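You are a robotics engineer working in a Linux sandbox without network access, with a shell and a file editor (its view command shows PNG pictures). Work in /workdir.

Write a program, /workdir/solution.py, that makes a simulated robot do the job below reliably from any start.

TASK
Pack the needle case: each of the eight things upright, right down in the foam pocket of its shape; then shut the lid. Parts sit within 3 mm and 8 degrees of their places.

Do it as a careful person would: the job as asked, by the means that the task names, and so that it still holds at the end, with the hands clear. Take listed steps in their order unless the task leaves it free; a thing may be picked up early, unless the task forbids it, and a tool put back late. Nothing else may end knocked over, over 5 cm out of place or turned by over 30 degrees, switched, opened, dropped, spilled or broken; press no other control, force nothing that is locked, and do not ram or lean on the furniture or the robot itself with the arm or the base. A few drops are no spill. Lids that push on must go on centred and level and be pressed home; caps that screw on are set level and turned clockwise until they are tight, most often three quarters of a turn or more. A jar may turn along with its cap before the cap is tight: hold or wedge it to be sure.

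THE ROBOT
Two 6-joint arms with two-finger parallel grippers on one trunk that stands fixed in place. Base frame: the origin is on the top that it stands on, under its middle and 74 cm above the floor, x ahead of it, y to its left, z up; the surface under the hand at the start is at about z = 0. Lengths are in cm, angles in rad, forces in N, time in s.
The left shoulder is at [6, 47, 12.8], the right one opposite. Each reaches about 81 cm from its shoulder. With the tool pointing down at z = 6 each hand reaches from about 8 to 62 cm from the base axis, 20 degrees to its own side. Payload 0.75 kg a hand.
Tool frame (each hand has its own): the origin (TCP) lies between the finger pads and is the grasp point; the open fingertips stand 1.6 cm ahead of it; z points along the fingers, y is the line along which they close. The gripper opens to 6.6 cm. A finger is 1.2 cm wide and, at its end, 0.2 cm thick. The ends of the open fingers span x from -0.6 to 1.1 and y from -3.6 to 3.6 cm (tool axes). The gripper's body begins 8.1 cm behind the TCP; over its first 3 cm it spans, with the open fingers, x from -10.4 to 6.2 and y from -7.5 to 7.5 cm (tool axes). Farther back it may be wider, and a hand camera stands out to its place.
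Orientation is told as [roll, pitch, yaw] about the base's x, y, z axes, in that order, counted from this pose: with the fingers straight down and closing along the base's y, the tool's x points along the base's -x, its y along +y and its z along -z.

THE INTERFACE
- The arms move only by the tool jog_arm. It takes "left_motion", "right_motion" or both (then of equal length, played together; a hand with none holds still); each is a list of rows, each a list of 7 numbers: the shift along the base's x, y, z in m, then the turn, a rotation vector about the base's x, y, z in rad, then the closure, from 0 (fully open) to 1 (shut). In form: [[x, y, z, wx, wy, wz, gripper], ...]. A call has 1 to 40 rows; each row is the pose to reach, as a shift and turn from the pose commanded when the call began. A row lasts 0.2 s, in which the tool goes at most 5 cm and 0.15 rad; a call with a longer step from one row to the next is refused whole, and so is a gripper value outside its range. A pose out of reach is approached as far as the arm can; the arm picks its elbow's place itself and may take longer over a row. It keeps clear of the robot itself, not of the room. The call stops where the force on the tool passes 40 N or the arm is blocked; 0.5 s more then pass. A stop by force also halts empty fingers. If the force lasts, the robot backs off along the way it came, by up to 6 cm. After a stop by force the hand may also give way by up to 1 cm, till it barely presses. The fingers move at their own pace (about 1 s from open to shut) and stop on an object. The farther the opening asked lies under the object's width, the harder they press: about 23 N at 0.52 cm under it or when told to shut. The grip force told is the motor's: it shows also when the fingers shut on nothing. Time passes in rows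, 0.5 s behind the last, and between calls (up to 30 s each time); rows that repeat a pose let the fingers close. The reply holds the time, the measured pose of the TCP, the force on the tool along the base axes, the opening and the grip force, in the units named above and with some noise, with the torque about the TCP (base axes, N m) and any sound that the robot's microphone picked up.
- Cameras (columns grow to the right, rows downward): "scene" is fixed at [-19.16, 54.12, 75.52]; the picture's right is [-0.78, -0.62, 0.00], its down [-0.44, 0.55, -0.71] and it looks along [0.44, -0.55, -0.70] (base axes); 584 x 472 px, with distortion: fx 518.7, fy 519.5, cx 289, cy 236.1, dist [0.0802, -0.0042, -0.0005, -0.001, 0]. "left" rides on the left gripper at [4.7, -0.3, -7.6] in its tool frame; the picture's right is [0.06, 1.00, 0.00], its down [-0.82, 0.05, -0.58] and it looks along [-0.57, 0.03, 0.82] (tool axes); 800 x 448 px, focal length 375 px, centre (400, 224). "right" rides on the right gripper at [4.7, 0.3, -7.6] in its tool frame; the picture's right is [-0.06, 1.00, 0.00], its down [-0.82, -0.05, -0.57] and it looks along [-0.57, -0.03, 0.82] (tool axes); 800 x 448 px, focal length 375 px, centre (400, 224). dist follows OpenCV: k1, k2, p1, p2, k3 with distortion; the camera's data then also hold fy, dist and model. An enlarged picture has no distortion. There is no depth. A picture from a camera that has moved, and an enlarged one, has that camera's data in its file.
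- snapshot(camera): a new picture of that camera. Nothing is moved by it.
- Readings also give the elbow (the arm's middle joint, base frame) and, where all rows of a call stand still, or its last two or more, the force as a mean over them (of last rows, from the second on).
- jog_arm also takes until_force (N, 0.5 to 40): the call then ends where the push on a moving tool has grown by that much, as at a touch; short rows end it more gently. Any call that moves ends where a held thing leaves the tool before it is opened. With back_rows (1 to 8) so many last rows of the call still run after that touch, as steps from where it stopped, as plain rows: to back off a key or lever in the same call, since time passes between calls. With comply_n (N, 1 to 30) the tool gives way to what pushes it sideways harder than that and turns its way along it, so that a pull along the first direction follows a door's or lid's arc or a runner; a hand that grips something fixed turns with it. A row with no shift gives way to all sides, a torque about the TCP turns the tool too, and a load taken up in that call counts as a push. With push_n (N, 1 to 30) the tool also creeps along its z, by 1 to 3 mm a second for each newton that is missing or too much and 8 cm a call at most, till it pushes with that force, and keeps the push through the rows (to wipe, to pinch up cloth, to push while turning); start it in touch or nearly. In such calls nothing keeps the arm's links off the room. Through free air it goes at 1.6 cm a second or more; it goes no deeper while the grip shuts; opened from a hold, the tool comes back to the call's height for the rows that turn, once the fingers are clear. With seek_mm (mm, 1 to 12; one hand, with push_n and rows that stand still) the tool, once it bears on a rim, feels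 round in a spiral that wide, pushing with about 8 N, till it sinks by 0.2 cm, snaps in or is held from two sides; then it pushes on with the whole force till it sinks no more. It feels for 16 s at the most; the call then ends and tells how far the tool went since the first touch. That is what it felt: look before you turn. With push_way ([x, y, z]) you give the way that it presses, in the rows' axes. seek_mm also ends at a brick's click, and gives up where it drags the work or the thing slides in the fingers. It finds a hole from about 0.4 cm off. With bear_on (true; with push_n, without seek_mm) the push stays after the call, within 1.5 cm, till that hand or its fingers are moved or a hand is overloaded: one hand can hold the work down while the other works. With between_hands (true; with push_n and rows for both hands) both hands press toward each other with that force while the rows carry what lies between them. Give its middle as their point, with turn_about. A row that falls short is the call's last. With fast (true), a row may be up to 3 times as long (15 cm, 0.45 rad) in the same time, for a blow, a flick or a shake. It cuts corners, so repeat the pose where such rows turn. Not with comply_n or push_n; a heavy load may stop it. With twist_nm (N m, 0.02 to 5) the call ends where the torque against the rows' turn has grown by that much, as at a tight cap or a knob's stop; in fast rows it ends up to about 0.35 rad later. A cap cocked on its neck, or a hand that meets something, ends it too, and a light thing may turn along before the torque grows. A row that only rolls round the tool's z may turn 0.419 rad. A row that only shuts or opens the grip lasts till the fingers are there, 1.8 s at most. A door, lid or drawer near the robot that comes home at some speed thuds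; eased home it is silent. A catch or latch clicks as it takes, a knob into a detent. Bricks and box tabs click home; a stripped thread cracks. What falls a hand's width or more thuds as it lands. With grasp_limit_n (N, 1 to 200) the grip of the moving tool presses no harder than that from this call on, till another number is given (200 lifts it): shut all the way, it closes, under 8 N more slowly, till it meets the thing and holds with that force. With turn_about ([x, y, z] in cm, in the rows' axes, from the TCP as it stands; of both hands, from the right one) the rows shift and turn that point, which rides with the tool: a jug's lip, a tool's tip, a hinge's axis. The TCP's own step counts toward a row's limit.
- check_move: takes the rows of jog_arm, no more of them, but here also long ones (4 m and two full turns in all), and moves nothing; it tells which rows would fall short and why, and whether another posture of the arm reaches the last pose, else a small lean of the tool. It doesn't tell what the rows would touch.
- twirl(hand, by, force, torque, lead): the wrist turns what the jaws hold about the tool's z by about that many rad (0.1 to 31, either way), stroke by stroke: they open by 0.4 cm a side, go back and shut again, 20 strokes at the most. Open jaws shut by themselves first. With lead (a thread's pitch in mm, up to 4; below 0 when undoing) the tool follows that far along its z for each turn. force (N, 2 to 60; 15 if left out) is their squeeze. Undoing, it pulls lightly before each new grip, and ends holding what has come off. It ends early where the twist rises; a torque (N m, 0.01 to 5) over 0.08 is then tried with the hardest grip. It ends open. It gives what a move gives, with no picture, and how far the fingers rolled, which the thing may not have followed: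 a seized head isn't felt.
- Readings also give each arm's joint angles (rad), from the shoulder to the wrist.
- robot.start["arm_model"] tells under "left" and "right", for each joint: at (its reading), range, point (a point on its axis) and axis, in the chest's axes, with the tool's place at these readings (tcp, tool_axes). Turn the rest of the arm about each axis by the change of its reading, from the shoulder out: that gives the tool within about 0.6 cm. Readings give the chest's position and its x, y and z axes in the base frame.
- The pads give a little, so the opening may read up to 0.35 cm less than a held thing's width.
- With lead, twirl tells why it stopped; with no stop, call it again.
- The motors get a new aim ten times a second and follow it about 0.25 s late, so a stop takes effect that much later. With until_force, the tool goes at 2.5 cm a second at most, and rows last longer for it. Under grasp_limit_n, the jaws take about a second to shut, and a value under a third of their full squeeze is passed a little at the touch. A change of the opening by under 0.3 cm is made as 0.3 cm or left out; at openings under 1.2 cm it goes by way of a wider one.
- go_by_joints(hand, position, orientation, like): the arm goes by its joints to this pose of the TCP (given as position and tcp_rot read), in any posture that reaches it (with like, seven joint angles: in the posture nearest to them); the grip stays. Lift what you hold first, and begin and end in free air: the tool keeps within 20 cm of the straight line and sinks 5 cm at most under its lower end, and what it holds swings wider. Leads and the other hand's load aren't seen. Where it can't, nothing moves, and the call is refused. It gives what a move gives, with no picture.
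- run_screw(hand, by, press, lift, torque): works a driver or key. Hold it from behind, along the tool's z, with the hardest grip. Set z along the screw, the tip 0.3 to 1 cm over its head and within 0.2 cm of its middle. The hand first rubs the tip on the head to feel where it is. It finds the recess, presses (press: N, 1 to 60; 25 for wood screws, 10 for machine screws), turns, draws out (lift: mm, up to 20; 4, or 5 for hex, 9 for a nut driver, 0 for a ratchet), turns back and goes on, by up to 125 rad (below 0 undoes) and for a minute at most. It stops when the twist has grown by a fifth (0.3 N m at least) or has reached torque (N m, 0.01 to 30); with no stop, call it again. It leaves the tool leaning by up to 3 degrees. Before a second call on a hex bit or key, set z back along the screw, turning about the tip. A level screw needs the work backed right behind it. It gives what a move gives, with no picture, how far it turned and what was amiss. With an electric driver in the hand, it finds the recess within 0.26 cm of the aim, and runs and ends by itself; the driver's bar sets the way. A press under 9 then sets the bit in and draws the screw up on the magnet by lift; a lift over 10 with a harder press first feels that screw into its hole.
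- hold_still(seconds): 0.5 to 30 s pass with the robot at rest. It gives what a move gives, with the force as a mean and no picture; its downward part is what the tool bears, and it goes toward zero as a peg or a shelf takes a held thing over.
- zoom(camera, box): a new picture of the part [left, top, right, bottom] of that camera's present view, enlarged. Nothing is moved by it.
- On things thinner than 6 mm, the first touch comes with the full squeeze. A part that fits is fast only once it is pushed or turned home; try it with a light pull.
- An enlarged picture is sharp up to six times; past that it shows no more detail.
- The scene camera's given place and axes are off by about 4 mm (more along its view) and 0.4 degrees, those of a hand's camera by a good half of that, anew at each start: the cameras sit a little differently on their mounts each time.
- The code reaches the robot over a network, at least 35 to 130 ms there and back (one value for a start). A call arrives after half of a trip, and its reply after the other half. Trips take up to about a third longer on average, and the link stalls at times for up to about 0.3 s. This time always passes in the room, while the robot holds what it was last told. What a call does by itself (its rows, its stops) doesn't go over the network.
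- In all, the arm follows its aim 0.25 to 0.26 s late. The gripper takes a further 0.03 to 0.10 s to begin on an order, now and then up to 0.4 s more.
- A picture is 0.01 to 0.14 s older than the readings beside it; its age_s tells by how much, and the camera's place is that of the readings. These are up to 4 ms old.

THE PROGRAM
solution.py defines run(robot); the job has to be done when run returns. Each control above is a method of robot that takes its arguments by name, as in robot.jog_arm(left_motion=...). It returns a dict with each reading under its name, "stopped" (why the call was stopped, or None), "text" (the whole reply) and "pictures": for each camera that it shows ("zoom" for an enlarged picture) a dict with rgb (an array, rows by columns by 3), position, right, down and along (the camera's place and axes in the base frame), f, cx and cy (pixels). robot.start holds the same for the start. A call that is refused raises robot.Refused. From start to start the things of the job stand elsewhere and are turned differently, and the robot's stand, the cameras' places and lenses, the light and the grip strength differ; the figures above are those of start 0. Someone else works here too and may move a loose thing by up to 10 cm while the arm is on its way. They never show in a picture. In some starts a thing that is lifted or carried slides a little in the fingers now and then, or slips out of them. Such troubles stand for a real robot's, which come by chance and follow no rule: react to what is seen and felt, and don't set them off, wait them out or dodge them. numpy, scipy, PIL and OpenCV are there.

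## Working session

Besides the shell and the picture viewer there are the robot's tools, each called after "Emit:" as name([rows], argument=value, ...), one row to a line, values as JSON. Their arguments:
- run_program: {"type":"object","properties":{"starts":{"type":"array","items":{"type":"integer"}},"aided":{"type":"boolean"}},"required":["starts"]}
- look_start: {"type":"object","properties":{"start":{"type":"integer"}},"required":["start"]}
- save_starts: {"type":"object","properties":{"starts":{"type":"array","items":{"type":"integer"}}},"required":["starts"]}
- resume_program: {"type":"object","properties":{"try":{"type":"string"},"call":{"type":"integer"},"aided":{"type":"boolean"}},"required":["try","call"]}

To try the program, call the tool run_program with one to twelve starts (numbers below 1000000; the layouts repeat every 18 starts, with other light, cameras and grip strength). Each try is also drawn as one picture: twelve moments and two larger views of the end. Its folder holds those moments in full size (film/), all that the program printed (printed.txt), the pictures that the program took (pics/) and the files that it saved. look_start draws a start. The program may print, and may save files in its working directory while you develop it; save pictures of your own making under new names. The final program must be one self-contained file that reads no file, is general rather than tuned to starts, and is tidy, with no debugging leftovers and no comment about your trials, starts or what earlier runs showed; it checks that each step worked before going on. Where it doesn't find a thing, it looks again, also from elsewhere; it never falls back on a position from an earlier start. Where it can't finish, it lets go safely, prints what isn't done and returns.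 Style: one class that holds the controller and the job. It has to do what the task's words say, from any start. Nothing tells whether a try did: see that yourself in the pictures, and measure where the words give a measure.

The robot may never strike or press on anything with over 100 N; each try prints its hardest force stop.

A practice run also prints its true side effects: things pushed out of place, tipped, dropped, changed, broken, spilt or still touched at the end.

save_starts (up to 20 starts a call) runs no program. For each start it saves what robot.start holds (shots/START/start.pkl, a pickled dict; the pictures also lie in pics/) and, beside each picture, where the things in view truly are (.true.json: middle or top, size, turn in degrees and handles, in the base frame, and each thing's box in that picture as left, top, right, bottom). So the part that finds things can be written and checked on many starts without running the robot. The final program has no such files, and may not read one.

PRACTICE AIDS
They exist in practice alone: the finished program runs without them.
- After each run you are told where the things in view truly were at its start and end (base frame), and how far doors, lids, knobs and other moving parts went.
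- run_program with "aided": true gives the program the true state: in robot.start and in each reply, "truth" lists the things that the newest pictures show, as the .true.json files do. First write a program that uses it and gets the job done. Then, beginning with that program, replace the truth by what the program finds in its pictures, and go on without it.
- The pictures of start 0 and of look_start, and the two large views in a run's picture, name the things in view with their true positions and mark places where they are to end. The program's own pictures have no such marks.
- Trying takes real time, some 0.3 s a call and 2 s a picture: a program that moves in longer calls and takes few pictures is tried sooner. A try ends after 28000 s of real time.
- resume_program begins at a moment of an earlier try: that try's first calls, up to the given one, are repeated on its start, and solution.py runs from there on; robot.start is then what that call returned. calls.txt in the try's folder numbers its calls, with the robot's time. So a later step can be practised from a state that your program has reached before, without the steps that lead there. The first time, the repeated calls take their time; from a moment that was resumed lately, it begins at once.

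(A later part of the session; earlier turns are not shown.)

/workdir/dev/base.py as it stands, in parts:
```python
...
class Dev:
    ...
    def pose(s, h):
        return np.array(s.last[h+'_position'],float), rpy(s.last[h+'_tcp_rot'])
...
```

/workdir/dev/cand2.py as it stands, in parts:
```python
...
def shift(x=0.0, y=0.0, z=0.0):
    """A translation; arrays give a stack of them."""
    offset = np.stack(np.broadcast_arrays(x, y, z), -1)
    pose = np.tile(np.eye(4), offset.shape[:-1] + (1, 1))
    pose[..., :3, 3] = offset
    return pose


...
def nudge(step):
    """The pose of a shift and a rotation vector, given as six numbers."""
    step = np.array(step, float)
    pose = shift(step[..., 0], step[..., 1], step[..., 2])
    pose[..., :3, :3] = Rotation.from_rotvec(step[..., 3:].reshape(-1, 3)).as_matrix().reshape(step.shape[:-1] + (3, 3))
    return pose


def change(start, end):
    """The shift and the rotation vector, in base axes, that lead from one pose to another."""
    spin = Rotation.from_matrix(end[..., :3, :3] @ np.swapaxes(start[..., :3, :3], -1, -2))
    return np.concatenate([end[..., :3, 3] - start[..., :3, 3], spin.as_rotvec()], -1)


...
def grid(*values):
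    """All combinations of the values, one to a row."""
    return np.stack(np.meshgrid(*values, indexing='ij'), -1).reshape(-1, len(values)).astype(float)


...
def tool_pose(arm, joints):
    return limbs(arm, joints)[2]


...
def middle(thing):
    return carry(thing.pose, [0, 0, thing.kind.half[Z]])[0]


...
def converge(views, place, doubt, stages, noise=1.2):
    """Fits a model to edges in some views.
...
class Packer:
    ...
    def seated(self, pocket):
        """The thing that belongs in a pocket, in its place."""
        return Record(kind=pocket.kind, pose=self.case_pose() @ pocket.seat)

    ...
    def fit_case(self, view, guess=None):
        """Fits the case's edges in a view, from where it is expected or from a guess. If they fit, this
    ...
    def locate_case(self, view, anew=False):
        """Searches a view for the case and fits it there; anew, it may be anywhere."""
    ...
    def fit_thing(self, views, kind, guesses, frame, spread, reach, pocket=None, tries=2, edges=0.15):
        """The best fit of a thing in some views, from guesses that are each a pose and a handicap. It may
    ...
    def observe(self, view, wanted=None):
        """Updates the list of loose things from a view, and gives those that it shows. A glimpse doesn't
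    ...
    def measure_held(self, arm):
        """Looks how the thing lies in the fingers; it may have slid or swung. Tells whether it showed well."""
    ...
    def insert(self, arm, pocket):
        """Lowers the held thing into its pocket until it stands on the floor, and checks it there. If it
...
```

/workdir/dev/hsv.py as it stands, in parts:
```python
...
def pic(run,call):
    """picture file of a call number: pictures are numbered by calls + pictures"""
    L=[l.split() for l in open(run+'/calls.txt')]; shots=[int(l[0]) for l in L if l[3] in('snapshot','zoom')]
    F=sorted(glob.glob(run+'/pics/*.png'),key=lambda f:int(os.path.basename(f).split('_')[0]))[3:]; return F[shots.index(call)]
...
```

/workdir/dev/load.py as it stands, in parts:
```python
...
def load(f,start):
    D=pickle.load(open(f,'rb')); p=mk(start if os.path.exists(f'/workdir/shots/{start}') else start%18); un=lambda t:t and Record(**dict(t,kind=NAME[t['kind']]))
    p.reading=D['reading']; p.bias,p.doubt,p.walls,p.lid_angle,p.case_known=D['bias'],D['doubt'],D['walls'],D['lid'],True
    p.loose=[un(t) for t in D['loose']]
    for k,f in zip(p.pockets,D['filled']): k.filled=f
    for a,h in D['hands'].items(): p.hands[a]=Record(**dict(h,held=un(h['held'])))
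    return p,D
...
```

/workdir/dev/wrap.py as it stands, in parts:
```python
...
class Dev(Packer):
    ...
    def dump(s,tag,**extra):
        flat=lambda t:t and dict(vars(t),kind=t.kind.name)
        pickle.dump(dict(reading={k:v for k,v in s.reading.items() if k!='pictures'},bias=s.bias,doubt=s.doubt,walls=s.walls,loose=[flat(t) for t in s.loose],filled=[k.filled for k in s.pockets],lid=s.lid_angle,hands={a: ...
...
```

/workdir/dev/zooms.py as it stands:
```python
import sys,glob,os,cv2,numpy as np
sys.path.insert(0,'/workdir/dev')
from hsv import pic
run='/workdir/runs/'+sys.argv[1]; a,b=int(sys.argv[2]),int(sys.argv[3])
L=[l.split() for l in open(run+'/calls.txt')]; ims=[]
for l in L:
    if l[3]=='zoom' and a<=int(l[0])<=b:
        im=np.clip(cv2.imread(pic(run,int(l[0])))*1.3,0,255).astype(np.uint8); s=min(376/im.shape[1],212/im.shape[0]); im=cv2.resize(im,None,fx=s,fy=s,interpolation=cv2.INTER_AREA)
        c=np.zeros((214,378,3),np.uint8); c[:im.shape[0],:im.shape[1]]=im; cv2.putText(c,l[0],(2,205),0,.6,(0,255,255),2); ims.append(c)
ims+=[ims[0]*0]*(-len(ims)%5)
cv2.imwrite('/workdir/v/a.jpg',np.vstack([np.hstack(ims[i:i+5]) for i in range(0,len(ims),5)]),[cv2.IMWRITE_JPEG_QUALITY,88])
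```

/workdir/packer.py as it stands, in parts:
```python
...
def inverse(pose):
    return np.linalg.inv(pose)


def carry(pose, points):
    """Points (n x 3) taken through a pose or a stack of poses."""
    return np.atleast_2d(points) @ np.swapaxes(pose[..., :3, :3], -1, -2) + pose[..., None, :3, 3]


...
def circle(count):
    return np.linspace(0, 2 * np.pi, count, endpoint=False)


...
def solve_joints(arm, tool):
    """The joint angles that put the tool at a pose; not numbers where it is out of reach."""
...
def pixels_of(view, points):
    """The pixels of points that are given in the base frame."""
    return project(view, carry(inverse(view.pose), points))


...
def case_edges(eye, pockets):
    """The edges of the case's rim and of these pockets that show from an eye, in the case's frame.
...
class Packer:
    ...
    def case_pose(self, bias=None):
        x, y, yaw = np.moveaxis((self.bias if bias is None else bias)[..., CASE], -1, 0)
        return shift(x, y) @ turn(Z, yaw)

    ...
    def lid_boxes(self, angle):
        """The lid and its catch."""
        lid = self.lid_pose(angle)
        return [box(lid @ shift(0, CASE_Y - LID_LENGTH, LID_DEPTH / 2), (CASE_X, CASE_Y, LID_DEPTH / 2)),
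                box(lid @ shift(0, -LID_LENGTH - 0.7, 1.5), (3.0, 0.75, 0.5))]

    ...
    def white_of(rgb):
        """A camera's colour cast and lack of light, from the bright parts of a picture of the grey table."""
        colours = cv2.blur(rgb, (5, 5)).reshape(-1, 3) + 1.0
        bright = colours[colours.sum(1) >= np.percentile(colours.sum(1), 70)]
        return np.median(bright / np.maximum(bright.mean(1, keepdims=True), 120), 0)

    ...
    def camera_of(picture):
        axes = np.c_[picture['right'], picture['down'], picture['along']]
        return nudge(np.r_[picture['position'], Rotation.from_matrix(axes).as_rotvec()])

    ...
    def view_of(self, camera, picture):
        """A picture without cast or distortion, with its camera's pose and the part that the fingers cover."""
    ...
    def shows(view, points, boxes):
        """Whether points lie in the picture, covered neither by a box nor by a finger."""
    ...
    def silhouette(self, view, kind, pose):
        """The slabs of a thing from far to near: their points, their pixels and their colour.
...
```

```bash
cd /workdir && cat dev/load.py dev/hsv.py | head -70; cat runs/047_start3015/pics/000_right.json; echo; cat runs/047_start3015/pics/244_scene.json | head -30; sed -n 215,266p runs/047_start3015/calls.txt | tr '\n' ';'; ls runs/047_start3015/pics | grep png | tail -48 | tr '\n' ' '
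```

```text
from t1 import *
NAME={k.name:k for k in KINDS}
def load(f,start):
    D=pickle.load(open(f,'rb')); p=mk(start if os.path.exists(f'/workdir/shots/{start}') else start%18); un=lambda t:t and Record(**dict(t,kind=NAME[t['kind']]))
    p.reading=D['reading']; p.bias,p.doubt,p.walls,p.lid_angle,p.case_known=D['bias'],D['doubt'],D['walls'],D['lid'],True
    p.loose=[un(t) for t in D['loose']]
    for k,f in zip(p.pockets,D['filled']): k.filled=f
    for a,h in D['hands'].items(): p.hands[a]=Record(**dict(h,held=un(h['held'])))
    return p,D
import glob,os
from hsv import pic
def replay(run,call):
    """the packer as it stood before a picture, and that picture as a view"""
    start=int(run.split('start')[1]); run='/workdir/runs/'+run
    f=max((f for f in glob.glob(run+'/way*.pkl') if int(f.split('way')[1][:-4])<call),key=lambda f:int(f.split('way')[1][:-4]))
    p,D=load(f,start); p.whites=pickle.load(open(run+"/state.pkl","rb"))["whites"] if os.path.exists(run+"/state.pkl") else p.whites
    F=pic(run,call); J=json.load(open(F[:-4]+'.json')); P=dict(J,rgb=cv2.imread(F)[:,:,::-1].copy()); arm=D['arm']
    P={k:(np.array(v) if type(v)==list else v) for k,v in P.items()}
    q=solve_joints(arm,p.camera_of(P)@inverse(p.hands[arm].mount)); p.read_joints=lambda a,o=p.read_joints:q if a==arm else o(a)
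    return p,D,p.view_of(arm,P)
import cv2,numpy as np,pickle,sys,glob,os
def pic(run,call):
    """picture file of a call number: pictures are numbered by calls + pictures"""
    L=[l.split() for l in open(run+'/calls.txt')]; shots=[int(l[0]) for l in L if l[3] in('snapshot','zoom')]
    F=sorted(glob.glob(run+'/pics/*.png'),key=lambda f:int(os.path.basename(f).split('_')[0]))[3:]; return F[shots.index(call)]
if __name__=='__main__':
    run='/workdir/runs/009_start0'; S=pickle.load(open(run+'/state.pkl','rb'))
    for c,b in ((265,(345,10,362,150)),(276,(290,30,335,150)),(374,(350,10,368,90)),(439,(365,203,430,208)),(276,(380,50,470,150)),(192,(280,120,500,330)),(439,(330,250,345,270))):
        f=pic(run,c); im=cv2.imread(f)[:,:,::-1]/S['white']['left' if c==192 else 'right']
        h=cv2.cvtColor(cv2.GaussianBlur(im.astype(np.float32),(0,0),1),cv2.COLOR_RGB2HSV)[b[1]:b[3],b[0]:b[2]].reshape(-1,3); h[:,0]=(h[:,0]+180)%360-180
        print(c,os.path.basename(f),np.percentile(h.astype(float),[5,50,95],axis=0).T.round(2).tolist())
{"position": [23.98, -3.03, 32.29], "right": [0.0504, 0.9985, -0.0202], "down": [0.8242, -0.0302, 0.5655], "along": [0.564, -0.0451, -0.8245], "f": 375.0, "cx": 400.0, "cy": 224.0, "age_s": 0.028}
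{"position": [-9.3, 54.7, 81.36], "right": [-0.8651, -0.5015, 0.0], "down": [-0.3762, 0.649, -0.6613], "along": [0.3317, -0.5721, -0.7501], "f": 533.9, "cx": 289.0, "cy": 236.1, "fy": 534.7, "dist": [0.0802, -0.0042, -0.0005, -0.001, 0], "model": "radial", "age_s": 0.044}215 486.1 s jog_arm;216 487.1 s jog_arm;217 488.0 s jog_arm;218 490.0 s jog_arm;219 495.6 s jog_arm;220 497.0 s jog_arm;221 498.4 s jog_arm;222 501.1 s jog_arm;223 501.2 s snapshot;224 501.4 s zoom;225 502.9 s jog_arm;226 508.3 s jog_arm;227 511.3 s jog_arm;228 511.3 s snapshot;229 513.2 s jog_arm;230 514.8 s jog_arm;231 516.8 s jog_arm;232 518.4 s jog_arm;233 518.4 s zoom;234 521.3 s jog_arm;235 521.4 s snapshot;236 524.2 s jog_arm;237 528.6 s jog_arm;238 528.6 s snapshot;239 528.8 s zoom;240 530.5 s jog_arm;241 531.6 s jog_arm;242 532.5 s jog_arm;243 533.5 s jog_arm;244 534.5 s jog_arm;245 535.5 s jog_arm;246 537.5 s jog_arm;247 543.1 s jog_arm;248 545.1 s jog_arm;249 550.6 s jog_arm;250 556.2 s jog_arm;251 556.3 s snapshot;252 556.5 s zoom;253 558.0 s jog_arm;254 560.8 s jog_arm;255 560.8 s snapshot;256 561.0 s zoom;257 567.1 s jog_arm;258 575.6 s jog_arm;259 577.4 s jog_arm;260 577.5 s snapshot;261 577.6 s zoom;262 581.9 s jog_arm;263 586.1 s jog_arm;264 586.2 s snapshot;265 586.4 s zoom;266 588.0 s jog_arm;213_left.png 214_zoom.png 225_left.png 226_zoom.png 233_right.png 241_zoom.png 244_scene.png 249_right.png 250_zoom.png 261_right.png 262_zoom.png 266_right.png 271_zoom.png 273_scene.png 276_right.png 277_zoom.png 290_right.png 291_zoom.png 294_right.png 295_zoom.png 299_left.png 300_zoom.png 304_left.png 305_zoom.png 310_right.png 317_zoom.png 320_scene.png 323_right.png 324_zoom.png 331_right.png 332_zoom.png 336_left.png 337_zoom.png 340_left.png 341_zoom.png 345_right.png 346_zoom.png 348_right.png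 349_zoom.png 353_left.png 354_zoom.png 357_right.png 358_zoom.png 360_right.png 361_zoom.png 363_right.png 364_zoom.png 374_scene.png 
```

```bash
cd /workdir && python3 - <<'E'
import sys; sys.path.insert(0,'dev')
from hsv import pic
import cv2,numpy as np
run='/workdir/runs/047_start3015'
L=[l.split() for l in open(run+'/calls.txt')]
C=[int(l[0]) for l in L if l[3] in('zoom','snapshot') and 222<=int(l[0])<=256]
print(C)
ims=[]
for c in C:
    im=cv2.imread(pic(run,c)); im=(255*(im/255.)**.6).astype(np.uint8); s=min(620/im.shape[1],350/im.shape[0]); im=cv2.resize(im,None,fx=s,fy=s,interpolation=cv2.INTER_AREA)
    k=np.zeros((352,622,3),np.uint8); k[:im.shape[0],:im.shape[1]]=im; cv2.putText(k,str(c),(2,345),0,.7,(0,255,255),2); ims.append(k)
ims+=[ims[0]*0]*(-len(ims)%3)
cv2.imwrite('v/a.jpg',np.vstack([np.hstack(ims[i:i+3]) for i in range(0,len(ims),3)]),[cv2.IMWRITE_JPEG_QUALITY,88])
E
```

```text
[223, 224, 228, 233, 235, 238, 239, 251, 252, 255, 256]
```

View /workdir/v/a.jpg

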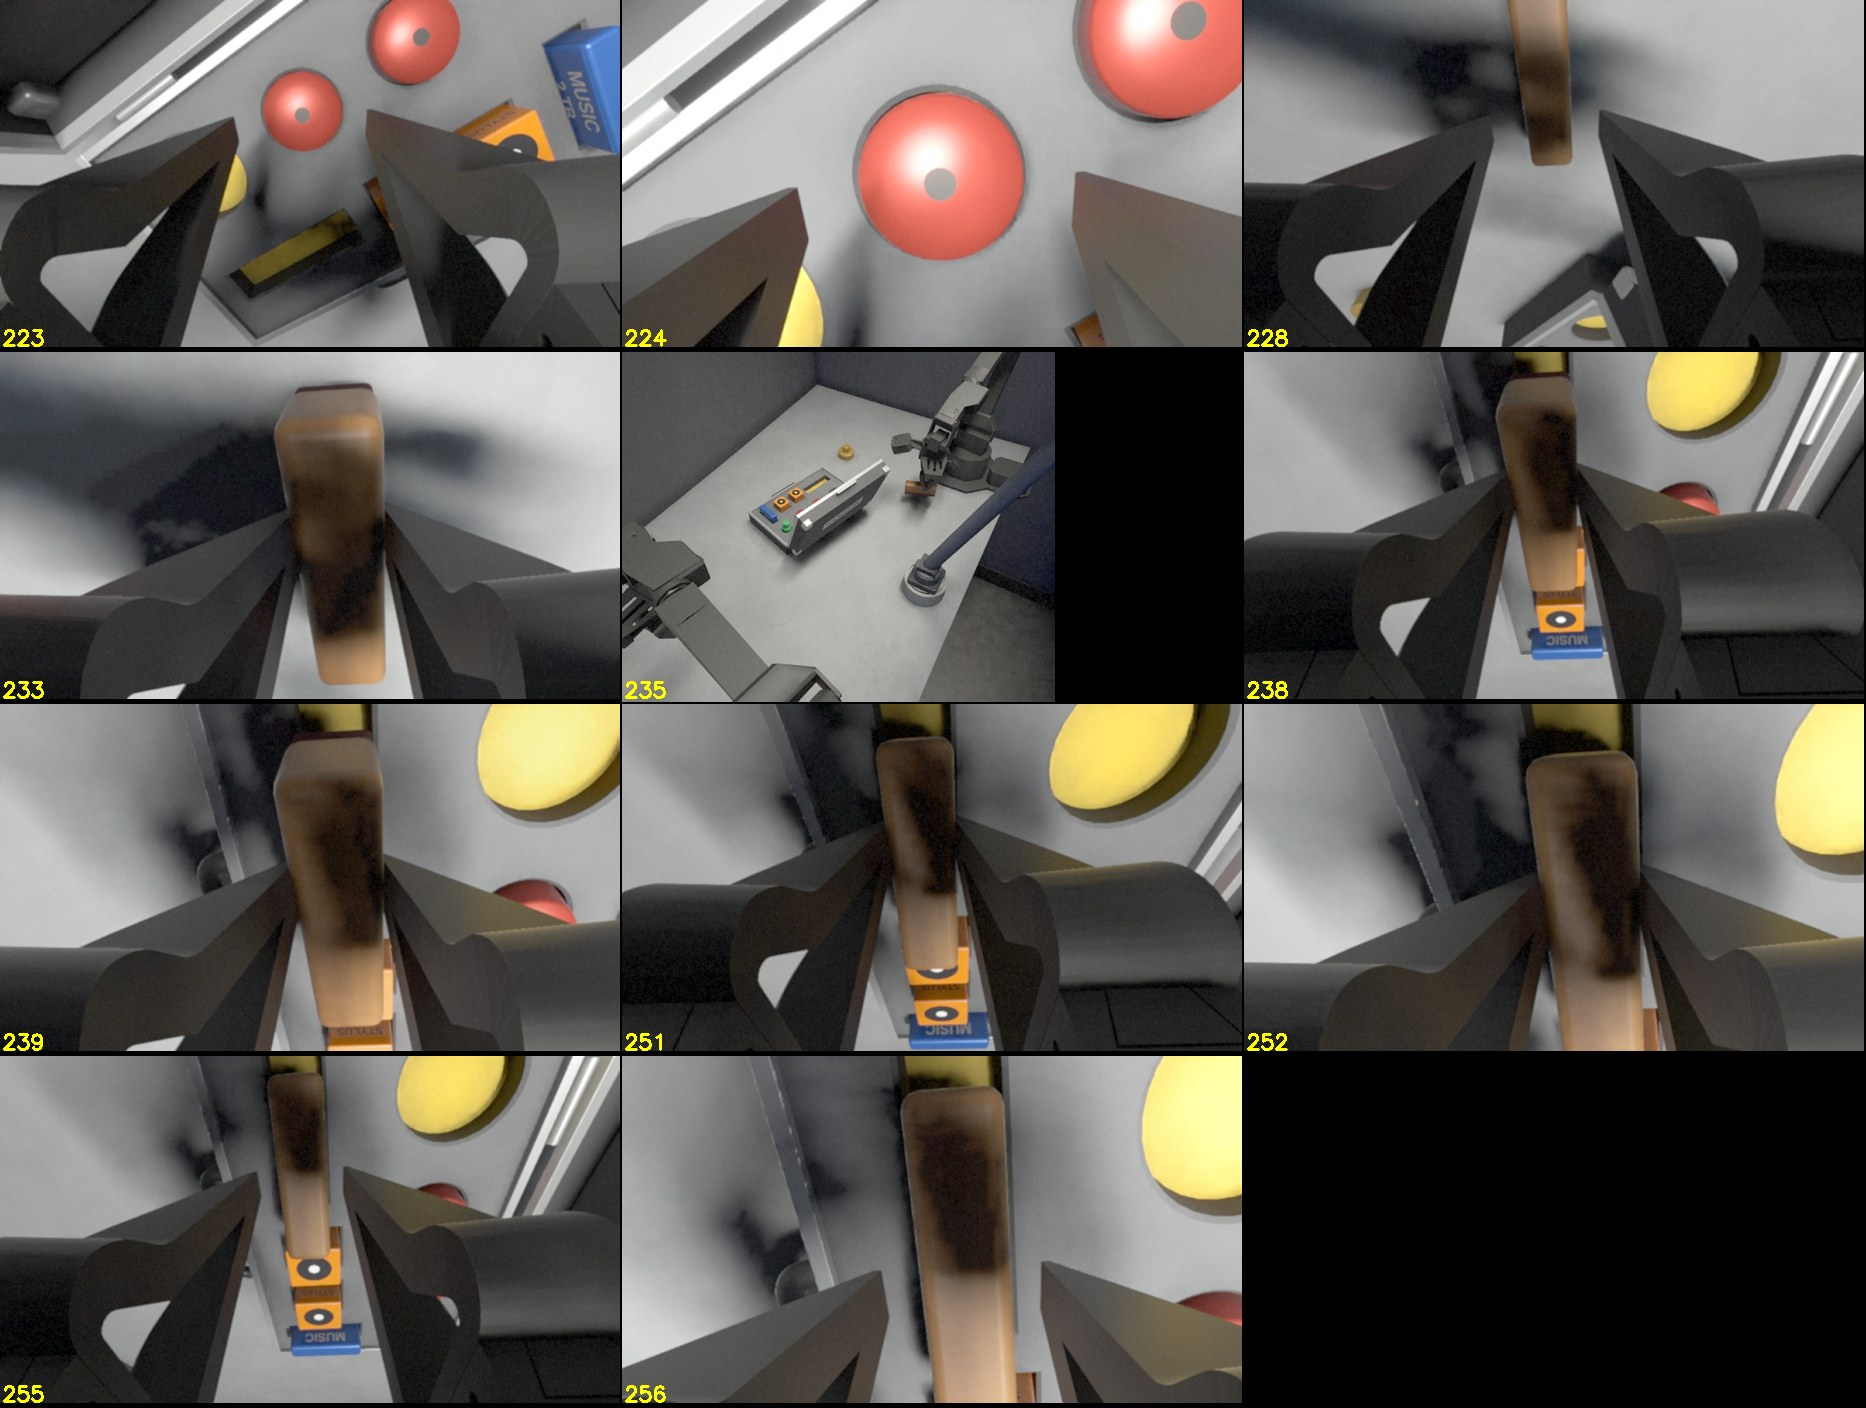

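```bash
cd /workdir && cat > solution.py <<'E'
import numpy as np
def run(robot):
    o=robot.snapshot(camera='right'); o2=robot.snapshot(camera='scene')
    S=robot.start
    print({k:S[k] for k in S if k.startswith('right_') })
    for t in o['truth']+o2['truth']:
        if t['name'] in('record brush','needle case'): print(t['name'],t['centre'],t['yaw'],t.get('tilt'))
E
```

```text
(no output)
```

Emit:
resume_program(try="047_start3015", call=245, aided=true)

```text
start 3015: the program ran to its end; ended at 536 s after 2 calls; force stops 0; side effects: nc brush is still touched; picture: runs/049_start3015/film.png
truly, at the start (base frame, cm): needle case middle [39.2, -7.3, 2.3], turned 74.0 degrees; record weight middle [41.0, -35.0, 2.0], turned 73.0 degrees; record centre middle [12.1, -35.0, 1.3], turned 97.0 degrees; stylus cleaner bottle middle [42.2, 16.8, 2.8], turned -131.0 degrees; record brush middle [12.3, -25.5, 1.7], turned -159.0 degrees; stylus box middle [16.4, 6.9, 1.7], turned -48.0 degrees; stylus box middle [27.1, -39.7, 1.7], turned 133.0 degrees; music drive middle [30.6, 17.0, 2.2], turned 71.0 degrees; needle case lid middle [24.6, -3.1, 11.6], turned to 110.0 degrees (shut 0.0, open 110.0)
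truly, at the end (base frame, cm): needle case middle [39.2, -7.2, 2.3], turned 74.0 degrees; record weight middle [41.0, -35.0, 2.0], turned 73.0 degrees; record centre middle [35.6, -2.0, 4.5], turned -143.0 degrees; record centre middle [33.9, -7.8, 4.5], turned -16.0 degrees; stylus cleaner bottle middle [36.8, 3.6, 4.0], turned -136.0 degrees; record brush middle [39.6, -13.9, 6.3], turned -106.0 degrees; stylus box middle [41.3, -7.4, 4.3], turned -16.0 degrees; stylus box middle [42.7, -2.5, 4.3], turned -106.0 degrees; music drive middle [43.7, 2.1, 4.0], turned 74.0 degrees; needle case lid middle [24.5, -3.2, 11.6], turned to 110.0 degrees (shut 0.0, open 110.0)
truly, parts that move: needle case lid turns from 0 (shut) to 110 (open) degrees: 110 at the start, 110 to 110 on the way, 110 at the end
{'right_position': [39.17, -14.41, 8.53], 'right_tcp_rot': [0.004, -0.119, 1.248], 'right_ft_force': [7.4, 7.2, -1.5], 'right_ft_torque': [0.04, -0.16, 0.11], 'right_finger_gap': 2.08, 'right_grasp_force': 33.2, 'right_joint angles': [0.75, 0.365, 0.0, 1.557, 0.065, 1.117, -0.524], 'right_elbow': [17.91, -35.9, 38.7]}
needle case [39.2, -7.2, 2.3] 74.0 0
record brush [39.6, -13.9, 6.3] -106.0 4
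needle case [39.2, -7.2, 2.3] 74.0 0
record brush [39.6, -13.9, 6.3] -106.0 4
```

Emit:
resume_program(try="047_start3015", call=247, aided=true)

```text
start 3015: the program ran to its end; ended at 543 s after 2 calls; force stops 0; side effects: nc brush is still touched; picture: runs/050_start3015/film.png
truly, at the start (base frame, cm): needle case middle [39.2, -7.3, 2.3], turned 74.0 degrees; record weight middle [41.0, -35.0, 2.0], turned 73.0 degrees; record centre middle [12.1, -35.0, 1.3], turned 97.0 degrees; stylus cleaner bottle middle [42.2, 16.8, 2.8], turned -131.0 degrees; record brush middle [12.3, -25.5, 1.7], turned -159.0 degrees; stylus box middle [16.4, 6.9, 1.7], turned -48.0 degrees; stylus box middle [27.1, -39.7, 1.7], turned 133.0 degrees; music drive middle [30.6, 17.0, 2.2], turned 71.0 degrees; needle case lid middle [24.6, -3.1, 11.6], turned to 110.0 degrees (shut 0.0, open 110.0)
truly, at the end (base frame, cm): needle case middle [39.2, -7.2, 2.3], turned 74.0 degrees; record weight middle [41.0, -35.0, 2.0], turned 73.0 degrees; record centre middle [35.6, -2.0, 4.5], turned -143.0 degrees; record centre middle [33.9, -7.8, 4.5], turned -16.0 degrees; stylus cleaner bottle middle [36.8, 3.6, 4.0], turned -136.0 degrees; record brush middle [39.7, -13.6, 5.7], turned -106.0 degrees; stylus box middle [41.3, -7.4, 4.3], turned -16.0 degrees; stylus box middle [42.7, -2.5, 4.3], turned -106.0 degrees; music drive middle [43.7, 2.1, 4.0], turned 74.0 degrees; needle case lid middle [24.5, -3.2, 11.6], turned to 110.0 degrees (shut 0.0, open 110.0)
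truly, parts that move: needle case lid turns from 0 (shut) to 110 (open) degrees: 110 at the start, 110 to 110 on the way, 110 at the end
{'right_position': [39.25, -14.24, 7.73], 'right_tcp_rot': [0.004, -0.133, 1.234], 'right_ft_force': [-7.2, -5.9, 2.5], 'right_ft_torque': [0.24, -0.1, -0.02], 'right_finger_gap': 2.08, 'right_grasp_force': 33.2, 'right_joint angles': [0.75, 0.374, 0.0, 1.574, 0.073, 1.08, -0.517], 'right_elbow': [18.11, -35.8, 38.6]}
needle case [39.2, -7.2, 2.3] 74.0 0
record brush [39.7, -13.6, 5.7] -106.0 4
needle case [39.2, -7.2, 2.3] 74.0 0
record brush [39.7, -13.6, 5.7] -106.0 4
```

```bash
cd /workdir && cat dev/t1.py | head -40; cat > dev/offline.py <<'E'
"""rebuilds the views of any run from its pictures"""
import sys,json,glob,os; sys.path[:0]=['/workdir','/workdir/dev']
from packer import *
import packer
np.set_printoptions(precision=2,suppress=True,linewidth=200)
def picture(F):
    P={k:(np.array(v) if type(v)==list else v) for k,v in json.load(open(F[:-4]+'.json')).items()}; P['rgb']=cv2.imread(F)[:,:,::-1].copy(); return P
class Off(Packer):
    def __init__(s,run,start):
        s.run='/workdir/runs/'+run; L=[l.split() for l in open(s.run+'/calls.txt')]; shots=[int(l[0]) for l in L if l[3] in('snapshot','zoom')]
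        F=sorted(glob.glob(s.run+'/pics/*.png'),key=lambda f:int(os.path.basename(f).split('_')[0]))[3:]; s.F=dict(zip(shots,F)); s.q={}
        import pickle; S=pickle.load(open(f'/workdir/shots/{start}/start.pkl','rb'))
        super().__init__(Record(start=S)); s.reading=dict(S)
    def read_joints(s,arm): return s.q[arm] if arm in s.q else super().read_joints(arm)
    def view(s,c,gap=6.6):
        cam=s.F[c].split('_')[-1][:-4]; P=picture(s.F[c])
        if cam=='zoom': cam=s.cam
        else: s.whites[cam].append(s.white_of(P['rgb']))
        s.cam=cam
        if cam!='scene': s.q[cam]=solve_joints(cam,s.camera_of(P)@inverse(s.hands[cam].mount)); s.reading[cam+'_finger_gap']=gap
        return s.view_of(cam,P)
def draw(p,view,fits=(),case=True):
    im=(255*np.clip(view.image[:,:,::-1]/255,0,1)**.65).astype(np.uint8).copy()
    for f in fits:
        for P,uv,c in p.silhouette(view,f.kind,f.pose): cv2.polylines(im,[cv2.convexHull(np.clip(uv*16,-99999,99999).astype(np.int32))],True,(255,255,0),1,shift=4)
    if case:
        C=p.case_pose(); P,_,y=case_edges(carry(inverse(C),view.pose[:3,3])[0],[k for k in p.pockets if not k.filled]); P=carry(C,P); ok=p.shows(view,P,p.lid_boxes(p.lid_angle))
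        for u in pixels_of(view,P[ok]): cv2.circle(im,(int(round(u[0])),int(round(u[1]))),1,(255,0,255),-1)
    return im
def sheet(ims,cols=3,w=620,h=350,out='/workdir/v/a.jpg'):
    K=[]
    for im in ims:
        s=min(w/im.shape[1],h/im.shape[0]); im=cv2.resize(im,None,fx=s,fy=s,interpolation=cv2.INTER_AREA); k=np.zeros((h+2,w+2,3),np.uint8); k[:im.shape[0],:im.shape[1]]=im; K.append(k)
    K+=[K[0]*0]*(-len(K)%cols); cv2.imwrite(out,np.vstack([np.hstack(K[i:i+cols]) for i in range(0,len(K),cols)]),[cv2.IMWRITE_JPEG_QUALITY,88])
_cv=packer.converge
def _conv(*a,**k): _conv.last=_cv(*a,**k); return _conv.last
packer.converge=_conv
E
python3 dev/zooms.py 047_start3015 0 235; python3 - <<'E'
import sys; sys.path.insert(0,'/workdir/dev')
import glob,os
run='/workdir/runs/047_start3015'
L=[l.split() for l in open(run+'/calls.txt')]; shots=[int(l[0]) for l in L if l[3] in('snapshot','zoom')]
F=sorted(glob.glob(run+'/pics/*.png'),key=lambda f:int(os.path.basename(f).split('_')[0]))[3:]
print(*[f"{c}:{f.split('_')[-1][0]}" for c,f in zip(shots,F)])
E
```

```text
import sys; sys.path.insert(0,'/workdir')
from packer import *
import pickle,json,time
np.set_printoptions(precision=2,suppress=True,linewidth=200)
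def truth(i): return json.load(open(f'/workdir/shots/{i}/pics/000_scene.true.json'))['things']
def casepose(T):
    c=[t for t in T if t['name']=='needle case'][0]; return shift(*c['centre'][:2])@turn(Z,np.radians(c['yaw']))@shift(0,1.4)
def mk(i): return Packer(Record(start=pickle.load(open(f'/workdir/shots/{i}/start.pkl','rb'))))
if __name__=='__main__':
  for i in range(18):
    p=mk(i); T=truth(i); t0=time.time()
    v=p.view_of('scene',p.robot.start['pictures']['scene']); p.find_walls(v)
    ok=p.locate_case(v,anew=True); C=casepose(T)
    s='%d walls %.1f %.1f case %s %s %s'%(i,-p.walls[0].into[0,3]-500,-p.walls[1].into[1,3]+500,ok,'',change(C,p.case_pose())[[0,1,5]] if ok else '')
    if not ok: p.case_known=True; p.bias[CASE]=C[0,3],C[1,3],np.arctan2(C[1,0],C[0,0])
    t1=time.time(); p.observe(v)
    for th in p.loose:
        m=middle(th); c=[t for t in T if t['name']==th.kind.name]; e=min([length(m[:2]-t['centre'][:2]) for t in c]+[99])
        s+=' %s:%.1f/%.2f%s'%(th.kind.name.split()[-1][:3],e,th.score,'' if th.pose[2,2]>.9 else '!LYING')
    print(s,'%.1f %.1f'%(t1-t0,time.time()-t1))
6:s 9:l 12:l 14:l 17:l 20:l 23:l 27:r 30:r 32:r 35:r 38:r 40:r 42:s 43:l 44:r 48:l 53:l 58:z 60:s 64:l 65:z 78:l 79:z 85:r 90:z 92:s 94:r 95:z 107:r 108:z 112:l 117:z 119:s 121:l 122:z 134:l 135:z 143:r 148:z 150:s 155:r 156:z 162:r 163:z 167:l 172:z 174:s 177:l 178:z 189:l 190:z 196:r 204:z 207:s 212:r 213:z 223:r 224:z 228:r 233:z 235:s 238:r 239:z 251:r 252:z 255:r 256:z 260:l 261:z 264:l 265:z 270:r 277:z 279:s 282:r 283:z 290:r 291:z 295:l 296:z 298:l 299:z 303:r 304:z 306:r 307:z 310:l 311:z 314:r 315:z 317:r 318:z 320:r 321:z 330:s
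```

Emit:
save_starts(starts=[3015])

```text
shots/3015: start.pkl, pics/000_scene.true.json, pics/000_right.true.json, pics/000_left.true.json
```

View /workdir/v/a.jpg

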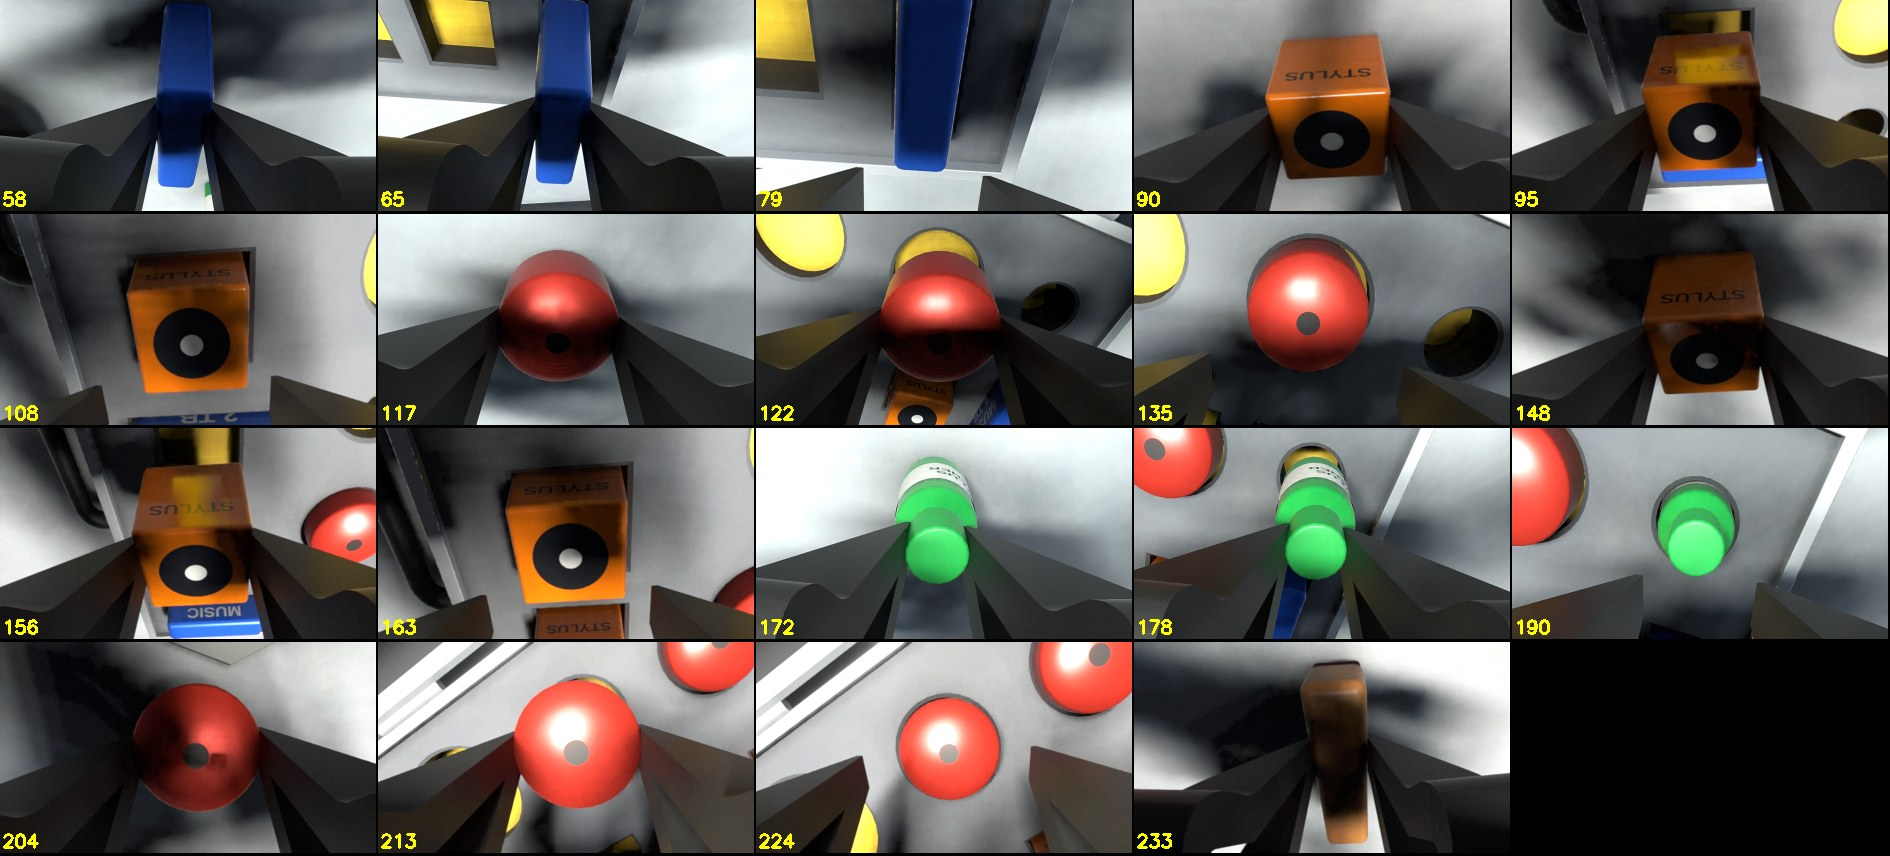

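```bash
cd /workdir && cat > dev/t_3015.py <<'E'
from offline import *
import pickle
p=Off('047_start3015',3015)
p.locate_case(p.view(6),anew=True)
for c in (9,12,14,17,20,23,27,30,32,35,38,40): print(c,p.locate_case(p.view(c)),end=' ')
p.locate_case(p.view(42)); print(p.bias[CASE])
P=p.pockets
for cs,k,gap in (((64,78),7,1.6),((94,107),6,3.2),((121,134),2,3.8),((155,162),5,3.2),((177,189),3,1.6),((212,223),1,3.8)):
    p.fit_case(p.view(cs[0],gap)); P[k].filled=True; print(p.fit_case(p.view(cs[1],gap+.8)),p.bias[CASE],np.sqrt(np.diag(p.doubt)[CASE]))
    p.doubt[CASE, CASE] += np.diag([0.05, 0.05, 0.003]) ** 2
pickle.dump((p.bias,p.doubt,p.whites),open('/workdir/v/b3015.pkl','wb'))
v=p.view(228,3.8); print(p.fit_case(v),packer.converge.last[2:],p.bias[CASE])
th=[t for t in p.observe(v) if t.kind is BRUSH][0]; print(middle(th),th.score,th.share,th.seen)
ims=[draw(p,v,[th])]
z=p.view(233,2.08)
fit=p.fit_thing([z],BRUSH,[(th.pose,0)],shift(*th.pose[:3,3]),[0.3, 0.3, 0.06, 0.008, 0.008, 0.04], 0.6); print(middle(fit),fit.score,fit.share,fit.fitting)
ims.append(draw(p,z,[fit],False))
held=p.hands['right'].held=Record(kind=BRUSH,pose=z.mount@inverse(z.pose)@fit.pose); held.anchor=held.pose; print(held.pose)
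print(p.fit_case(p.view(235)),p.bias[CASE])
v=p.view(238,2.08); v0=v.pose.copy(); print(p.fit_case(v),packer.converge.last[2:],p.bias[CASE],change(v0,v.pose)); ims.append(draw(p,v))
z=p.view(239,2.08); p.look=lambda a:v; p.look_closer=lambda *a:z; p.watch_case=lambda v:0
F=[]; o=p.fit_thing; p.fit_thing=lambda *a,**k:(F.append(o(*a,**k)),F[-1])[1]
b=held.pose.copy(); print(p.measure_held('right'))
tool=z.pose@inverse(z.mount); H=shift(z=1.7)
for f in F: print(f.score,f.fitting,f.share,change(tool@b@H,f.pose@H)*[1,1,1,57,57,57]); ims.append(draw(p,z,[f],False))
sheet(ims)
E
cd dev && python3 t_3015.py
```

```text
9 True 12 True 14 True 17 True 20 True 23 True 27 True 30 True 32 True 35 True 38 True 40 True [37.05 -6.72  1.3 ]
True [37.06 -6.72  1.3 ] [0.06 0.05 0.  ]
True [37.02 -6.71  1.3 ] [0.06 0.05 0.  ]
True [37.02 -6.68  1.3 ] [0.06 0.05 0.  ]
False [37.   -6.69  1.3 ] [0.06 0.05 0.  ]
False [37.02 -6.67  1.3 ] [0.06 0.05 0.  ]
True [37.   -6.72  1.3 ] [0.05 0.05 0.  ]
True (np.int64(60), 60) [37.03 -6.73  1.3 ]
[ 11.59 -25.49   1.69] 0.9009765386581421 0.8297872340425532 0.8049281
[ 11.66 -25.53   1.65] 0.7462222576141357 0.7536231884057971 104
[[-1.    0.   -0.09 -0.71]
 [ 0.    1.   -0.01  0.04]
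 [ 0.09 -0.01 -1.    3.75]
 [ 0.    0.    0.    1.  ]]
True [37.03 -6.73  1.3 ]
True (np.int64(58), 71) [37.03 -6.72  1.3 ] [ 0.   -0.01  0.   -0.    0.    0.  ]
True
0.7470629811286926 100 0.7194244604316546 [ 0.01 -0.01 -0.34 -0.43  0.1  -0.03]
0.7464359402656555 106 0.762589928057554 [ 0.   -0.03 -0.28 -1.96  0.15 -0.15]
```

View /workdir/v/a.jpg

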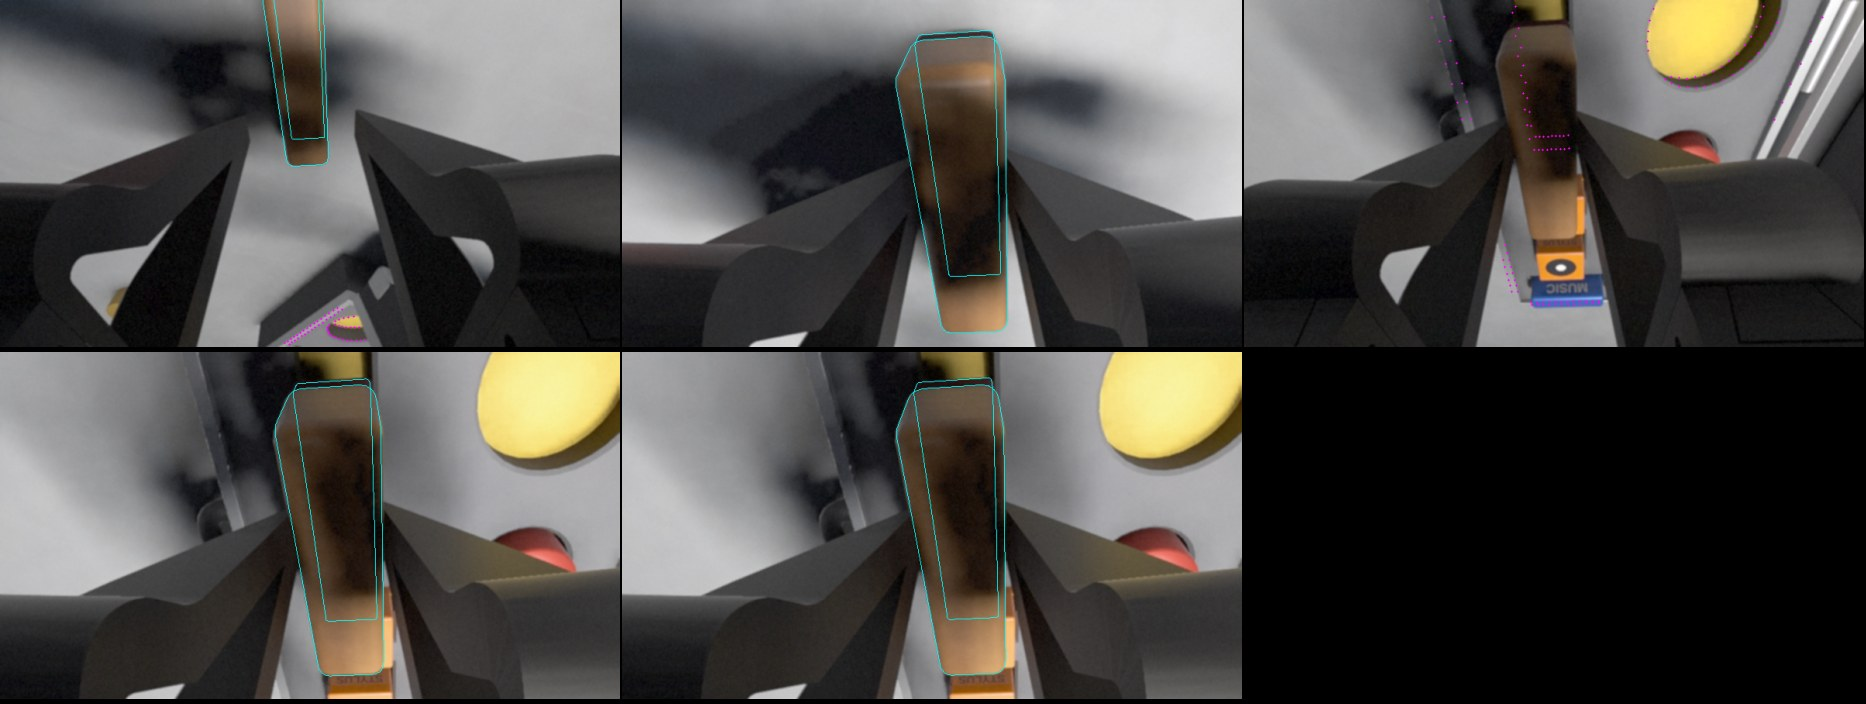

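```bash
cd /workdir/dev && cat >> t_3015.py <<'E'
seat=p.seated(P[4]).pose
def rel(T): return carry(inverse(p.case_pose()),carry(T,[0,0,1.7]))[0]-carry(P[4].seat,[0,0,1.7])[0], np.degrees((inverse(p.case_pose())@T)[:2,2])
print('hover',rel(tool@b),rel(tool@held.pose))
q=np.delete(np.array([0.75, 0.365, 0.0, 1.557, 0.065, 1.117, -0.524]),2)
print('245',rel(tool_pose('right',q+p.bias[OFFSETS['right']])@b))
r=np.random.default_rng(0); ims=[]
for i in range(14):
    held.pose=held.anchor=b@nudge(r.normal(size=6)*[.08,.03,.08,.005,.01,.005]); a=held.pose
    ok=p.measure_held('right'); print(ok,held.anchor is not a,*['%.2f %d %.2f'%(f.score,f.fitting,f.share) for f in F[-2:]],rel(tool@held.pose))
E
python3 t_3015.py | tail -16
```

```text
hover (array([1.41, 0.07, 3.91]), array([ 0.8 , -0.08])) (array([1.41, 0.06, 3.57]), array([ 1.25, -0.07]))
245 (array([ 1.19, -0.01,  2.2 ]), array([0.04, 0.17]))
True False 0.75 93 0.67 0.75 107 0.77 (array([1.41, 0.06, 3.56]), array([ 0.93, -0.1 ]))
True False 0.76 95 0.69 0.75 110 0.79 (array([1.43, 0.06, 3.52]), array([0.82, 0.26]))
True True 0.74 78 0.57 0.75 109 0.78 (array([1.37, 0.06, 3.69]), array([3.74, 0.19]))
True False 0.75 89 0.64 0.75 105 0.76 (array([1.42, 0.07, 3.56]), array([ 0.85, -0.48]))
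True False 0.75 93 0.67 0.75 108 0.78 (array([1.43, 0.06, 3.53]), array([0.96, 0.18]))
True False 0.74 89 0.64 0.75 107 0.77 (array([1.36, 0.07, 3.6 ]), array([ 1.23, -0.21]))
True True 0.74 78 0.57 0.75 106 0.76 (array([1.37, 0.07, 3.69]), array([ 3.67, -0.14]))
True False 0.75 87 0.63 0.75 105 0.76 (array([1.44, 0.07, 3.54]), array([1.72, 0.01]))
True True 0.74 65 0.47 0.75 104 0.75 (array([1.38, 0.06, 3.68]), array([3.45, 0.3 ]))
True True 0.74 76 0.55 0.75 107 0.77 (array([1.37, 0.07, 3.7 ]), array([ 3.87, -0.05]))
True False 0.74 104 0.75 0.75 107 0.77 (array([1.39, 0.06, 3.58]), array([1.46, 0.1 ]))
True True 0.74 62 0.45 0.75 108 0.78 (array([1.38, 0.06, 3.66]), array([3.2 , 0.55]))
True False 0.76 92 0.67 0.75 106 0.76 (array([1.43, 0.05, 3.53]), array([0.82, 0.31]))
True True 0.74 86 0.62 0.75 106 0.76 (array([1.39, 0.07, 3.64]), array([2.79, 0.18]))
```

```bash
cd /workdir/dev && cat > t_3015b.py <<'E'
from offline import *
import pickle
p=Off('047_start3015',3015); p.bias,p.doubt,p.whites=pickle.load(open('/workdir/v/b3015.pkl','rb')); p.case_known=True
P=p.pockets
for k in (7,6,2,5,3,1): P[k].filled=True
def realbox(c):
    J=picture(p.F[c]); s=J['f']/375; h,w=J['rgb'].shape[:2]; l,t=400-J['cx']/s,224-J['cy']/s; return np.array([l,t,l+w/s,t+h/s]).round()
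def mybox(view,thing,margin=.7):
    pixels = pixels_of(view, carry(thing.pose @ shift(z=thing.kind.half[Z]), CORNERS * (thing.kind.half + margin)))
    size = np.array(view.free.shape[::-1])
    half = np.clip(np.ptp(np.clip(pixels, 0, size), axis=0) / 2, 0.16 * size, size / 2)
    centre = np.clip((np.clip(pixels.min(0), 0, size) + np.clip(pixels.max(0), 0, size)) / 2, half, size - half)
    return np.r_[centre - half, centre + half].round()
def solve(v,c,k,m):
    R=realbox(c); G=grid(np.arange(-2,2.01,.1),np.arange(-.6,.61,.1))
    E=[np.abs(mybox(v,Record(kind=P[k].kind,pose=p.case_pose()@shift(*g)@P[k].seat),m)-R).sum() for g in G]
    print(c,R,mybox(v,p.seated(P[k]),m),'belief off by',G[np.argmin(E)],min(E))
for c,k,m,gap in ((223,1,.7,4.6),(251,4,.7,2.1),(255,4,.7,3),(260,4,2,6.6),(264,4,2,6.6),(290,0,.7,3.2),(295,0,2,6.6),(298,1,2,6.6),(303,2,2,6.6),(306,3,2,6.6),(310,4,2,6.6),(314,5,2,6.6)):
    v=p.view(c,gap); b=p.bias,p.doubt; print(p.fit_case(v),packer.converge.last[2:],end=' '); solve(v,c+1,k,m); p.bias,p.doubt=b
E
python3 t_3015b.py
```

```text
True (np.int64(85), 107) 224 [194.  35. 576. 249.] [257.  35. 513. 249.] belief off by [-0.9  0.6] 126.0
True (np.int64(58), 101) 252 [ 74.   0. 632. 312.] [225.   0. 481. 312.] belief off by [-2.  -0.6] 300.0
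True (np.int64(65), 113) 256 [152.   0. 582. 241.] [239.   0. 495. 241.] belief off by [ 0.  -0.1] 174.0
True (np.int64(107), 159) 261 [146.   0. 614. 262.] [251.   0. 507. 262.] belief off by [-1.  -0.6] 212.0
False (np.int64(54), 106) 265 [147.   0. 646. 279.] [216.   0. 577. 279.] belief off by [0.8 0.6] 123.0
False (np.int64(50), 121) 291 [211.   0. 601. 218.] [278.   0. 534. 218.] belief off by [1.9 0.5] 126.0
False (np.int64(93), 185) 296 [209.  24. 573. 228.] [263.  24. 519. 228.] belief off by [ 0. -0.] 108.0
False (np.int64(91), 180) 299 [197.   0. 653. 255.] [297.   0. 553. 255.] belief off by [ 2.  -0.5] 174.0
True (np.int64(57), 74) 304 [246.  57. 574. 241.] [283.  56. 539. 240.] belief off by [ 0.  -0.1] 72.0
False (np.int64(33), 60) 307 [205.  51. 535. 236.] [242.  53. 498. 238.] belief off by [0.  0.1] 74.0
True (np.int64(94), 165) 311 [172.  11. 602. 252.] [258.  10. 514. 252.] belief off by [-0.1 -0.1] 174.0
False (np.int64(61), 135) 315 [224.  66. 560. 254.] [264.  67. 520. 255.] belief off by [-0.2  0.1] 81.0
```

```bash
cd /workdir/dev && python3 - <<'E'
s=open('t_3015b.py').read()
s=s.replace("return np.r_[centre - half, centre + half].round()","half=np.maximum(half,half[::-1]*[800/448,448/800]); centre=np.clip(centre,half,size-half); return np.r_[centre - half, centre + half].round()")
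s=s.replace("v=p.view(c,gap);","P[0].filled=c>285; P[4].filled=c>252; v=p.view(c,gap);")
open('t_3015b.py','w').write(s)
E
python3 t_3015b.py
```

```text
True (np.int64(85), 107) 224 [194.  35. 576. 249.] [193.  35. 576. 249.] belief off by [ 0. -0.] 1.0
True (np.int64(58), 101) 252 [ 74.   0. 632. 312.] [ 75.   0. 632. 312.] belief off by [ 0. -0.] 1.0
True (np.int64(64), 80) 256 [152.   0. 582. 241.] [152.   0. 583. 241.] belief off by [ 0. -0.] 1.0
True (np.int64(93), 114) 261 [146.   0. 614. 262.] [145.   0. 613. 262.] belief off by [-0.1 -0. ] 0.0
False (np.int64(37), 58) 265 [147.   0. 646. 279.] [148.   0. 645. 279.] belief off by [ 0. -0.] 2.0
False (np.int64(35), 49) 291 [211.   0. 601. 218.] [211.   0. 601. 218.] belief off by [ 0. -0.] 0.0
False (np.int64(48), 58) 296 [209.  24. 573. 228.] [209.  24. 573. 228.] belief off by [ 0. -0.] 0.0
False (np.int64(45), 53) 299 [197.   0. 653. 255.] [197.   0. 653. 255.] belief off by [ 0. -0.] 0.0
True (np.int64(57), 57) 304 [246.  57. 574. 241.] [246.  56. 575. 240.] belief off by [ 0.  -0.1] 1.0
False (np.int64(33), 60) 307 [205.  51. 535. 236.] [204.  53. 535. 238.] belief off by [0.  0.1] 0.0
True (np.int64(50), 50) 311 [172.  11. 602. 252.] [169.   9. 602. 252.] belief off by [-0.2 -0.1] 2.0
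True (np.int64(61), 75) 315 [224.  66. 560. 254.] [225.  66. 560. 254.] belief off by [ 0. -0.] 1.0
```

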